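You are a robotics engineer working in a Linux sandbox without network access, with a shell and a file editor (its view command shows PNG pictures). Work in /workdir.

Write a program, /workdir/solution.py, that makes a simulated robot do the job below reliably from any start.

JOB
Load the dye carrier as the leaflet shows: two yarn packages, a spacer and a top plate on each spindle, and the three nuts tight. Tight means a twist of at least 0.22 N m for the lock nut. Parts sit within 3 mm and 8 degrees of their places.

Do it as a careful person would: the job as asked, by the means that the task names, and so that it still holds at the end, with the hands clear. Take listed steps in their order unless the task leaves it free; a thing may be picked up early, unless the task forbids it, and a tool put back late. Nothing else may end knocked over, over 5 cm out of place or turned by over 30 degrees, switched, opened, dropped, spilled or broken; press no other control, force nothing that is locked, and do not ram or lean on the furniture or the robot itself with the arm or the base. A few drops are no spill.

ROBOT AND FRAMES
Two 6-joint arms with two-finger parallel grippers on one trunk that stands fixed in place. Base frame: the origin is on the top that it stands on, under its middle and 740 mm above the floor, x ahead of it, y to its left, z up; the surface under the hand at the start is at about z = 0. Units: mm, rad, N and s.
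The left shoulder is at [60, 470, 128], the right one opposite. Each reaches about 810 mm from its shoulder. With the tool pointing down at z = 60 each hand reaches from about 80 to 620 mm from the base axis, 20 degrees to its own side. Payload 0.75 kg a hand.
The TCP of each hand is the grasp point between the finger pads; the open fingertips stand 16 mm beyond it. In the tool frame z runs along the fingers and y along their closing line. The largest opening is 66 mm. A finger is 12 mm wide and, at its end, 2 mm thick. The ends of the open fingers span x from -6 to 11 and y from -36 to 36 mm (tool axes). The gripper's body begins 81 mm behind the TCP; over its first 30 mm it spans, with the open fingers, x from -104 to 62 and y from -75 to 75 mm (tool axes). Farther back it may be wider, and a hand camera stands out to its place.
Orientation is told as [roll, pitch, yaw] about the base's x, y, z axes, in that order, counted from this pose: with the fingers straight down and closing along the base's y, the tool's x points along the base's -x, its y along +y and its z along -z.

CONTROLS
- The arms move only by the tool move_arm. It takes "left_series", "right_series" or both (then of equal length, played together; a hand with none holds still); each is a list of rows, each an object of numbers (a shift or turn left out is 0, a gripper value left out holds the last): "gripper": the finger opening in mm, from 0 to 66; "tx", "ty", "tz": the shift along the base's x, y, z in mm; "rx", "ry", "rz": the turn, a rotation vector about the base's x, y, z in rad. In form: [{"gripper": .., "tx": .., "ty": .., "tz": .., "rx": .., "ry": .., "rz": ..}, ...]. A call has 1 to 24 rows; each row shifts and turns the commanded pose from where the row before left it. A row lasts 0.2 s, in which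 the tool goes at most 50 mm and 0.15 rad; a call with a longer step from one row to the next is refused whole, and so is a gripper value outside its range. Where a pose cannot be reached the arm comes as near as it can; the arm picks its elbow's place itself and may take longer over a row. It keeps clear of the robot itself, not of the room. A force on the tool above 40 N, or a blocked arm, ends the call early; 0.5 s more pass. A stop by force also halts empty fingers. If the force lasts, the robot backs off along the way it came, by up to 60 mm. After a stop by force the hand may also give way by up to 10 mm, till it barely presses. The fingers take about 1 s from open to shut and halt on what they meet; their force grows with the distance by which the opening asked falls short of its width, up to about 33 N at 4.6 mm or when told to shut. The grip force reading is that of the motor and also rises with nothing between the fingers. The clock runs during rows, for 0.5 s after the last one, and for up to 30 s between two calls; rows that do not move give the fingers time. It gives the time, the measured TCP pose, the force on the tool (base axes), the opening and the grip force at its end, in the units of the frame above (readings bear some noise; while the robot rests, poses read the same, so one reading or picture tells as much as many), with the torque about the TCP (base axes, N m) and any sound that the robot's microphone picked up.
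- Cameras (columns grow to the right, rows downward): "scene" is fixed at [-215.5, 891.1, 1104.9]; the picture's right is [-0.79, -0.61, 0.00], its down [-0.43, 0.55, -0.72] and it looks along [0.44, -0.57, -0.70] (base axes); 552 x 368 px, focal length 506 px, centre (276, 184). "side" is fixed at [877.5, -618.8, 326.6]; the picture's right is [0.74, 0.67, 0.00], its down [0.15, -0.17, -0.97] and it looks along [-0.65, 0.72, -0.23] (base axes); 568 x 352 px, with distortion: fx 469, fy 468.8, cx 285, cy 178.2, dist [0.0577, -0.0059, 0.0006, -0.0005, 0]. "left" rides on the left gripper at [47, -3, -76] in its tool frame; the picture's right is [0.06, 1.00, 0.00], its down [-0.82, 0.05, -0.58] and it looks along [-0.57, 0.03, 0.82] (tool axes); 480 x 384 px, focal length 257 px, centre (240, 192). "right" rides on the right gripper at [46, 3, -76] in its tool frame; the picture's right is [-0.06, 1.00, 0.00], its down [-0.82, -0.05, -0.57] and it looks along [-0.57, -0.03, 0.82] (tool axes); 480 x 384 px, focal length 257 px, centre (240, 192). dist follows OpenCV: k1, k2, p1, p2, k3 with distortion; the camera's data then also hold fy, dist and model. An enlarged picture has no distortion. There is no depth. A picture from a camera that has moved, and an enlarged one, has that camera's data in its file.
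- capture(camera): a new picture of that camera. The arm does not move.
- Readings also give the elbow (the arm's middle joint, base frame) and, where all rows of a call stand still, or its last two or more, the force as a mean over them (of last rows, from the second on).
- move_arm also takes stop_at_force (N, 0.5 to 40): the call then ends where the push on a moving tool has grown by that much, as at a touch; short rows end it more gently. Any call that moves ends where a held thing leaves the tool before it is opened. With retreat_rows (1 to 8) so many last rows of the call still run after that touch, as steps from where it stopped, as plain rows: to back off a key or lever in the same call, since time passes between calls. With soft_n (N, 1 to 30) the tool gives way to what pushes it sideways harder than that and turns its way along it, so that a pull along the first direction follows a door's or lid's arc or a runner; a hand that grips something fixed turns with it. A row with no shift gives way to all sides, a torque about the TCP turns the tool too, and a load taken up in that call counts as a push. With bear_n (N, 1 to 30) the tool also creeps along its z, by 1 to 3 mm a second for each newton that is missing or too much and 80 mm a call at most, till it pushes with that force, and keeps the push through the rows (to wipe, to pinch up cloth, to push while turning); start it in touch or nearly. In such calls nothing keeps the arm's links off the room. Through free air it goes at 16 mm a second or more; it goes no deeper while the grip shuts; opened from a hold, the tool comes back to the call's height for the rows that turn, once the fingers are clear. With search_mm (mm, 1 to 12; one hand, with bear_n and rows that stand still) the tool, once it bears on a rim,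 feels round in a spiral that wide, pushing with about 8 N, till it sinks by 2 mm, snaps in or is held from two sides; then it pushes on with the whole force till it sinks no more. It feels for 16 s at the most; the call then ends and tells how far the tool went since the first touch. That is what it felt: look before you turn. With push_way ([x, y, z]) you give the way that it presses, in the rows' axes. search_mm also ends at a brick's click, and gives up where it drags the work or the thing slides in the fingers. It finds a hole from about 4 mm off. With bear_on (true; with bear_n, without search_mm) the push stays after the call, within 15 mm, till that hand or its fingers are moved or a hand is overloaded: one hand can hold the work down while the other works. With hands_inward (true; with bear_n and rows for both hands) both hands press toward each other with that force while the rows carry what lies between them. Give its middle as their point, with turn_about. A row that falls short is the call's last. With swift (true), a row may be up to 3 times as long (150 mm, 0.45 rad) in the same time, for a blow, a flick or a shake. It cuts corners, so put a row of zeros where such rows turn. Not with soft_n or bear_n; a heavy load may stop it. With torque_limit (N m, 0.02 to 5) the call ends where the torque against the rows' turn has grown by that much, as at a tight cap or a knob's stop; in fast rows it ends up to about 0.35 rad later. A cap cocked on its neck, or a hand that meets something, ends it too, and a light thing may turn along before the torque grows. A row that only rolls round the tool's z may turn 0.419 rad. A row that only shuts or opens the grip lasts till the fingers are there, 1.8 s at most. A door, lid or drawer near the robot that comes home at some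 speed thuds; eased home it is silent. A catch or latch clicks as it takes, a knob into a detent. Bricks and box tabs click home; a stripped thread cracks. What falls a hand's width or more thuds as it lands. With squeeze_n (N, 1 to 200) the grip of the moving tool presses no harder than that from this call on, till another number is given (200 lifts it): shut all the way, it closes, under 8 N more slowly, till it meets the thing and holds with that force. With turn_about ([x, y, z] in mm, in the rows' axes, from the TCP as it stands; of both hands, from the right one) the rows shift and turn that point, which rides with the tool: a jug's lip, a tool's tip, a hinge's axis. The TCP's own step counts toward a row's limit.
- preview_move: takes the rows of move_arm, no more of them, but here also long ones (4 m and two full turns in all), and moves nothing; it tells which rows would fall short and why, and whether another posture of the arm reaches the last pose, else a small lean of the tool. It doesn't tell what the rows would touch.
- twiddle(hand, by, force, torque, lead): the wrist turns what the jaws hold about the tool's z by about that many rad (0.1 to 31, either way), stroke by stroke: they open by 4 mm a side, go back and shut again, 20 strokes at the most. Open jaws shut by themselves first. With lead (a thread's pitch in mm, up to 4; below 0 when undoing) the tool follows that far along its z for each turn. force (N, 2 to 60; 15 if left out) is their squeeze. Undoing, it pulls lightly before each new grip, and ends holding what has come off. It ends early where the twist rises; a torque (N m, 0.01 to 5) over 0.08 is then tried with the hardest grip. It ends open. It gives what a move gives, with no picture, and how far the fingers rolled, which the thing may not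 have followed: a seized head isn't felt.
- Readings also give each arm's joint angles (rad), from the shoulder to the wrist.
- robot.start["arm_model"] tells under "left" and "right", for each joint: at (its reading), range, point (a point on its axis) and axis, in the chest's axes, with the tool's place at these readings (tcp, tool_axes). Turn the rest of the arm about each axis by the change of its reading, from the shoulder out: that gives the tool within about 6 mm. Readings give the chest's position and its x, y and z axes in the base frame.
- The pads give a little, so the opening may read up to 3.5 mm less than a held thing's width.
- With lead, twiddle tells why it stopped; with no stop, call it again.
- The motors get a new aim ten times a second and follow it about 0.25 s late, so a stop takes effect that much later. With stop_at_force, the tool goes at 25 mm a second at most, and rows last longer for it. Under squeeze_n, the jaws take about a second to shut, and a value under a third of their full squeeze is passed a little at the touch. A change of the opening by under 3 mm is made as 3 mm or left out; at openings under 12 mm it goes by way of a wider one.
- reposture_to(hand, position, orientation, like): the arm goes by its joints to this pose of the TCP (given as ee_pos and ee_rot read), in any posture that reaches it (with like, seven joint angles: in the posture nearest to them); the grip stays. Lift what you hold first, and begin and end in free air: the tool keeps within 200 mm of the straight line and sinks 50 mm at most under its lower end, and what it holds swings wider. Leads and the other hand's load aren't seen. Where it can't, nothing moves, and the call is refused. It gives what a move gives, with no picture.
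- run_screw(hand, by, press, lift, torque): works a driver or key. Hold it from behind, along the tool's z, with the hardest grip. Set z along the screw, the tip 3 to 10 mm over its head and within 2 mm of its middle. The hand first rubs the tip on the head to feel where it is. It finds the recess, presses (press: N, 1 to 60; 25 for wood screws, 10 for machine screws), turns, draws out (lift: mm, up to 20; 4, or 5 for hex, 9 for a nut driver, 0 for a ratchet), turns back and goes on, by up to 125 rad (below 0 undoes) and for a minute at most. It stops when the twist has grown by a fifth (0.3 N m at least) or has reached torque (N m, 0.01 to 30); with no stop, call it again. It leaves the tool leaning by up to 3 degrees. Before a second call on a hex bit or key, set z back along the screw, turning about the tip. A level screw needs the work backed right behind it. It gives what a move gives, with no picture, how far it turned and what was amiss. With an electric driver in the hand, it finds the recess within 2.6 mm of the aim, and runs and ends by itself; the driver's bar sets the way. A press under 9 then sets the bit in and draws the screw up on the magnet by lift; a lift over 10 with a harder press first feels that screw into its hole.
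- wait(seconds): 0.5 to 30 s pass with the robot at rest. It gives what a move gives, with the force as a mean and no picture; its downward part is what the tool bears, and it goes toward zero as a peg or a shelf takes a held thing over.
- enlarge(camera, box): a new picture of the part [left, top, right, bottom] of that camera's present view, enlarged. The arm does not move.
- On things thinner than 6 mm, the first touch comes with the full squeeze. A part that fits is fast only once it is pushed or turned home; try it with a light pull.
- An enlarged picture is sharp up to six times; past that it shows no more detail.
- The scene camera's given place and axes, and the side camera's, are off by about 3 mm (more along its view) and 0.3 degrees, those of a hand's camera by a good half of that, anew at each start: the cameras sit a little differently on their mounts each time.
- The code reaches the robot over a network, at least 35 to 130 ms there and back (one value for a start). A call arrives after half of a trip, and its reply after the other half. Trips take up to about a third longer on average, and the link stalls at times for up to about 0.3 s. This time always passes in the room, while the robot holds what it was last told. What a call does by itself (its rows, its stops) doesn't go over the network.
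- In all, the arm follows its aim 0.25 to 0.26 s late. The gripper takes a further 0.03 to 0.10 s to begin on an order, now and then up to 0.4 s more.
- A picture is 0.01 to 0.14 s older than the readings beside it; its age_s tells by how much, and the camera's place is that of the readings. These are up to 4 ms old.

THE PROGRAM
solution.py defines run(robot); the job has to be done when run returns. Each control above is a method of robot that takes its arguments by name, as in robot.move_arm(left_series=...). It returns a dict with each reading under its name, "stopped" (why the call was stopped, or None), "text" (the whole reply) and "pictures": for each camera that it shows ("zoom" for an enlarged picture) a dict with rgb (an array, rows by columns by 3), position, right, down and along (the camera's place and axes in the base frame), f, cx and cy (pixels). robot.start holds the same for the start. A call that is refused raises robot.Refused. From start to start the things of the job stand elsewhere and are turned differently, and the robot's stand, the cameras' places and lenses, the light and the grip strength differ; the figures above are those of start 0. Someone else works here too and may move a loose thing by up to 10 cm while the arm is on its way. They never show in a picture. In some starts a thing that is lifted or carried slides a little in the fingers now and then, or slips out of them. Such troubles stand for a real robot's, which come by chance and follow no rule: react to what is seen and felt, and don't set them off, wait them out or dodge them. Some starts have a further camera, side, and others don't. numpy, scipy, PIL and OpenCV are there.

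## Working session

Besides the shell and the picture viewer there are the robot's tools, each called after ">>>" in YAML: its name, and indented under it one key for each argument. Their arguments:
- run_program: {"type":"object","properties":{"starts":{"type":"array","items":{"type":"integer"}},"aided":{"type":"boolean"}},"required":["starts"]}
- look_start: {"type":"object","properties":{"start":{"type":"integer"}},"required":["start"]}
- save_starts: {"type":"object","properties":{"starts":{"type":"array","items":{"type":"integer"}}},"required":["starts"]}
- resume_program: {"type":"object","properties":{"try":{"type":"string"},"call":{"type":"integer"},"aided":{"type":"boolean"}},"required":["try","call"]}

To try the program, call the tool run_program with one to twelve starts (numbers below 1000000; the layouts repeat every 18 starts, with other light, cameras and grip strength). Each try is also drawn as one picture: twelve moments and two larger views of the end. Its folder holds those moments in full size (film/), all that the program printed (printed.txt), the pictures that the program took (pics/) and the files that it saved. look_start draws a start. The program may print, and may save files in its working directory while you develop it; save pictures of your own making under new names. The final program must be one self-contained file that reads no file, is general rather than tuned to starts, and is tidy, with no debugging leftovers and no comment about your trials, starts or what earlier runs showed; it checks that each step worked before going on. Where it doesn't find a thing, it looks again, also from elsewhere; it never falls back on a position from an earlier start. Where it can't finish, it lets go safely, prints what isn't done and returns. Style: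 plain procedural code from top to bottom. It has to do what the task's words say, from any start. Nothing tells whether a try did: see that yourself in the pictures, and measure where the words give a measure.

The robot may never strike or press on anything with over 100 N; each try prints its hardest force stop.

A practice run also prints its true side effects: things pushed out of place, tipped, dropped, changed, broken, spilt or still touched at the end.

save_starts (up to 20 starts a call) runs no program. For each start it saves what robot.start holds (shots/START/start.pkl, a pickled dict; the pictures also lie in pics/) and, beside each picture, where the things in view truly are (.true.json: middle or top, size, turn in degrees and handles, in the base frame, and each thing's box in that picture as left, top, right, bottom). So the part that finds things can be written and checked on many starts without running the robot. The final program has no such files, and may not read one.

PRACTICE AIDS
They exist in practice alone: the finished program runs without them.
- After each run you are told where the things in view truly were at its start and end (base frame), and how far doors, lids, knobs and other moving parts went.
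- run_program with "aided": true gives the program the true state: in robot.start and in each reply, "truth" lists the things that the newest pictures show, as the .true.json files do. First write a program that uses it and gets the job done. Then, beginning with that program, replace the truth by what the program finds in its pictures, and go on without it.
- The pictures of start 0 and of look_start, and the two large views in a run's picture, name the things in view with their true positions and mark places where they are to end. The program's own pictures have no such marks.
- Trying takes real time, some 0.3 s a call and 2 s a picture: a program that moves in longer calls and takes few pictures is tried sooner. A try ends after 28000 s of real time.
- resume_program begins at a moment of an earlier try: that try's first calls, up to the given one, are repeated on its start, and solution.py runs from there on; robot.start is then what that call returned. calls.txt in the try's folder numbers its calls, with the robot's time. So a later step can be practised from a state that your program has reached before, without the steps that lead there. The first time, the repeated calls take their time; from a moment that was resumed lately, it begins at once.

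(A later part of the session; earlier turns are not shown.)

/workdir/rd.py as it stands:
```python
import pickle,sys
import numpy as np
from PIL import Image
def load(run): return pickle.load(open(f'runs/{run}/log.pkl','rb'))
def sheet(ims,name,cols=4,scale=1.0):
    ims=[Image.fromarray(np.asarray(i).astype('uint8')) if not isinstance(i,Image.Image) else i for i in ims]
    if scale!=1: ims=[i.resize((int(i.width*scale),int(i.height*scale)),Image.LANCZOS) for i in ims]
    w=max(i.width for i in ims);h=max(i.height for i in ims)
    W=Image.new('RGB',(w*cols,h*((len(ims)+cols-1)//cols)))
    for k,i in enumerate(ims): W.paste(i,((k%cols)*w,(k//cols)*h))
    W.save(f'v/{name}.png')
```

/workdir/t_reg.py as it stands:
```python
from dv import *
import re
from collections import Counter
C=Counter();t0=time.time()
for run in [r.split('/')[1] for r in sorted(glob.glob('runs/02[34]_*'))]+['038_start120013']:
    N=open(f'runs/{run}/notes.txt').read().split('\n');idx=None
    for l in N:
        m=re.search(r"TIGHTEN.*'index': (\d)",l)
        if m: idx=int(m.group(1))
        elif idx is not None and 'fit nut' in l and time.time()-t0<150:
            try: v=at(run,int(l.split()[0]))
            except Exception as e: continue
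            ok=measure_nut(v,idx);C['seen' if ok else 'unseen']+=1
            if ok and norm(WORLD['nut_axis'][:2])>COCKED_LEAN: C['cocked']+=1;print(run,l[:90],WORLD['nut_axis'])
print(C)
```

View /workdir/v/pics.png

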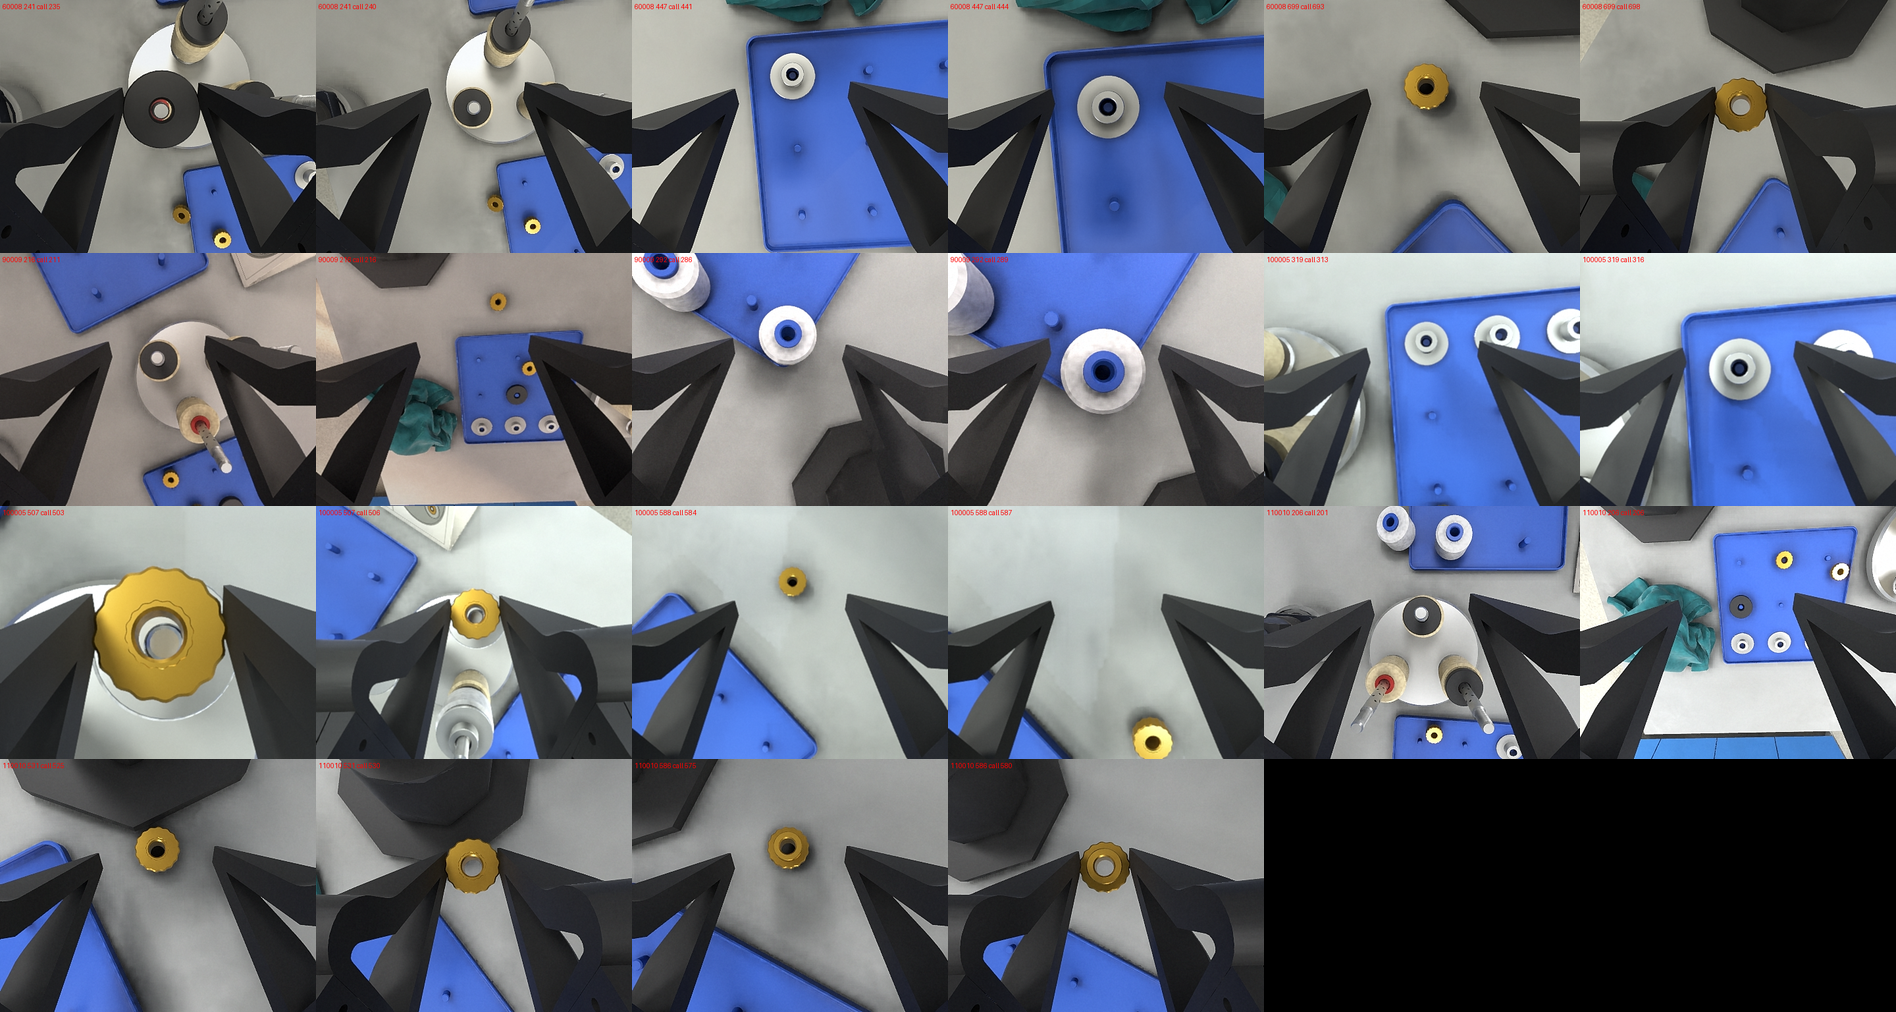

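```bash
cd /workdir; export PYTHONPATH=$PYTHONPATH:/workdir OMP_NUM_THREADS=1; python3 - <<'E'
import glob,json
from PIL import Image,ImageDraw
from rd import sheet
ims=[]
def pics(run):
    C=[l.split() for l in open(f'runs/{run}/calls.txt')];pc=[int(c[0]) for c in C if c[3] in('capture','enlarge')]
    F=sorted([f for f in glob.glob(f'runs/{run}/pics/*.png') if '/000_' not in f],key=lambda f:int(f.split('/')[-1].split('_')[0]))
    return C,pc,F
for run,lo,hi in (('035_start80015',495,548),('035_start60008',445,462),('036_start100005',317,333),('036_start110010',526,545)):
    C,pc,F=pics(run)
    for j,c in enumerate(pc):
        if lo<=c<=hi:
            im=Image.open(F[j]).convert('RGB');ImageDraw.Draw(im).text((4,4),f'{run[9:]} call {c}',fill='red');ims.append(im)
sheet(ims,'pics',cols=6,scale=0.66)
for run,lo,hi in (('035_start80015',498,545),('035_start80015',680,692),('035_start60008',443,452),('035_start90009',288,298),('036_start100005',315,324)):
    C=pics(run)[0];print(run,' '.join(f"{C[i][0]}{C[i][3][0]}:{float(C[i][1])-float(C[i-1][1]):.1f}" for i in range(lo,hi)))
E
sleep 60; cat o1.txt
```

```text
035_start80015 499w:1.1 500c:0.1 501m:2.3 502m:1.0 503m:1.4 504m:1.0 505m:1.3 506m:0.9 507m:1.6 508r:2.6 509m:1.0 510w:1.1 511c:0.0 512m:1.8 513w:1.1 514c:0.0 515m:2.4 516m:1.0 517m:1.4 518m:1.0 519m:1.3 520m:1.0 521m:1.6 522r:3.0 523m:0.9 524w:1.1 525c:0.1 526m:1.8 527w:1.1 528c:0.1 529m:2.3 530m:1.0 531m:1.6 532m:1.0 533m:1.4 534m:1.0 535m:1.5 536r:2.8 537m:0.9 538w:1.1 539c:0.1 540m:1.5 541w:1.1 542c:0.1 543m:2.3 544m:1.0 545m:2.0
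035_start80015 681c:0.1 682m:7.9 683m:3.6 684w:1.0 685c:0.1 686m:4.4 687r:0.8 688m:1.7 689w:1.1 690c:0.1 691m:3.9 692m:0.8
035_start60008 444c:0.1 445m:3.0 446m:0.9 447m:2.0 448r:0.7 449m:2.2 450m:1.0 451m:1.1 452r:2.1
035_start90009 289c:0.2 290m:2.3 291m:1.8 292m:2.2 293r:0.9 294m:1.7 295m:1.0 296r:2.4 297m:1.0 298r:1.7
036_start100005 316c:0.1 317m:2.6 318m:0.9 319m:2.2 320r:0.8 321m:1.1 322m:1.0 323m:1.2 324r:2.7
Traceback (most recent call last):
  File "/workdir/t_reg.py", line 6, in <module>
    N=open(f'runs/{run}/notes.txt').read().split('\n');idx=None
      ~~~~^^^^^^^^^^^^^^^^^^^^^^^^^
FileNotFoundError: [Errno 2] No such file or directory: 'runs/023_start56/notes.txt'
```

View /workdir/v/pics.png

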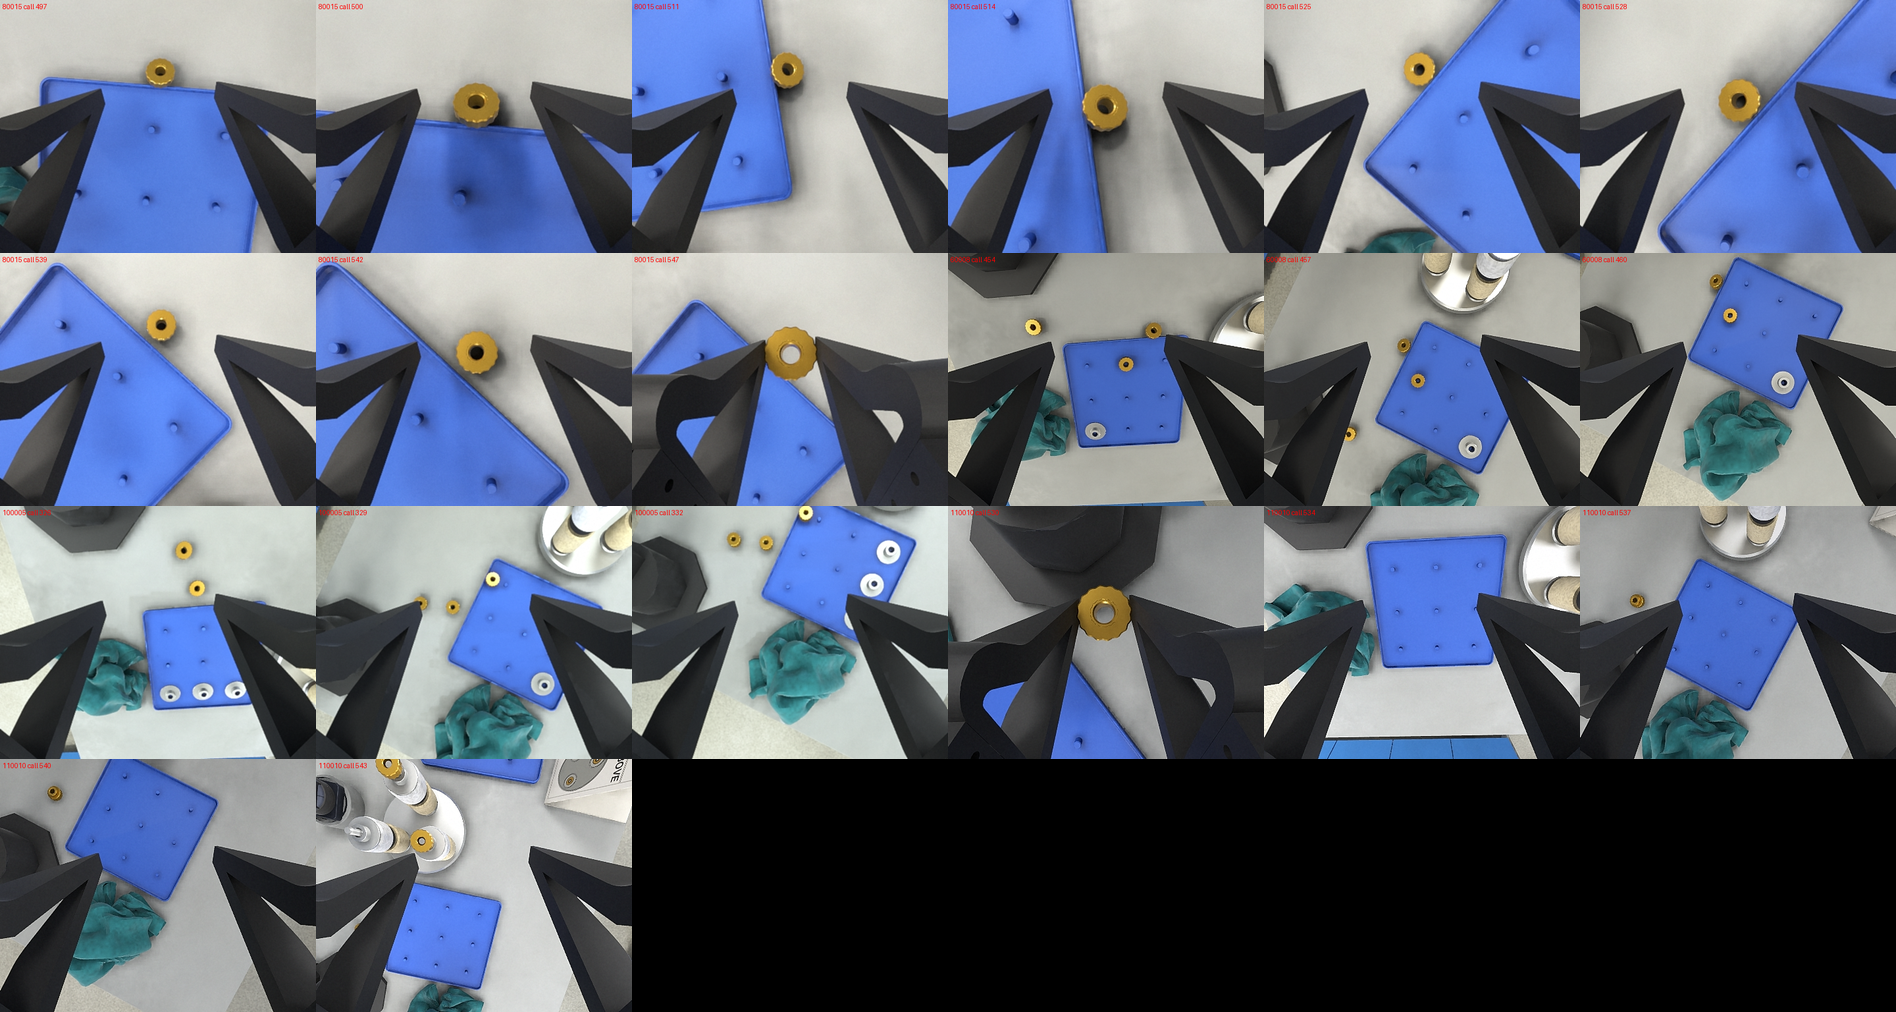

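```bash
cd /workdir; export PYTHONPATH=$PYTHONPATH:/workdir OMP_NUM_THREADS=1; sed -i "s#for run in .*#for run in [r.split('/')[1] for r in sorted(glob.glob('runs/0[23]*/notes.txt'))[::-1] if r.split('/')[1][:3] not in ('039','030','031')]:#" t_reg.py; timeout 220 python3 t_reg.py; cmp solution.py final_solution.py && cmp solution.py solution_v11.py && echo same; python3 -m pyflakes solution.py 2>&1 | head; grep -n "note(\|open(\|pickle\|truth\|print(" solution.py; grep -n "^import\|^from" solution.py
```

```text
Counter({'seen': 63})
same
python3.13: No module named pyflakes
1850:        print('Not done:', ', '.join(undone))
1852:        print('The carrier is loaded. The nuts are tight at {:.2f}, {:.2f} and {:.2f} N m.'.format(*WORLD['twists']))
1863:        print('The robot refused a move:', refusal)
5:import cv2
6:import numpy as np
7:from scipy.optimize import least_squares
8:from scipy.spatial.transform import Rotation
```

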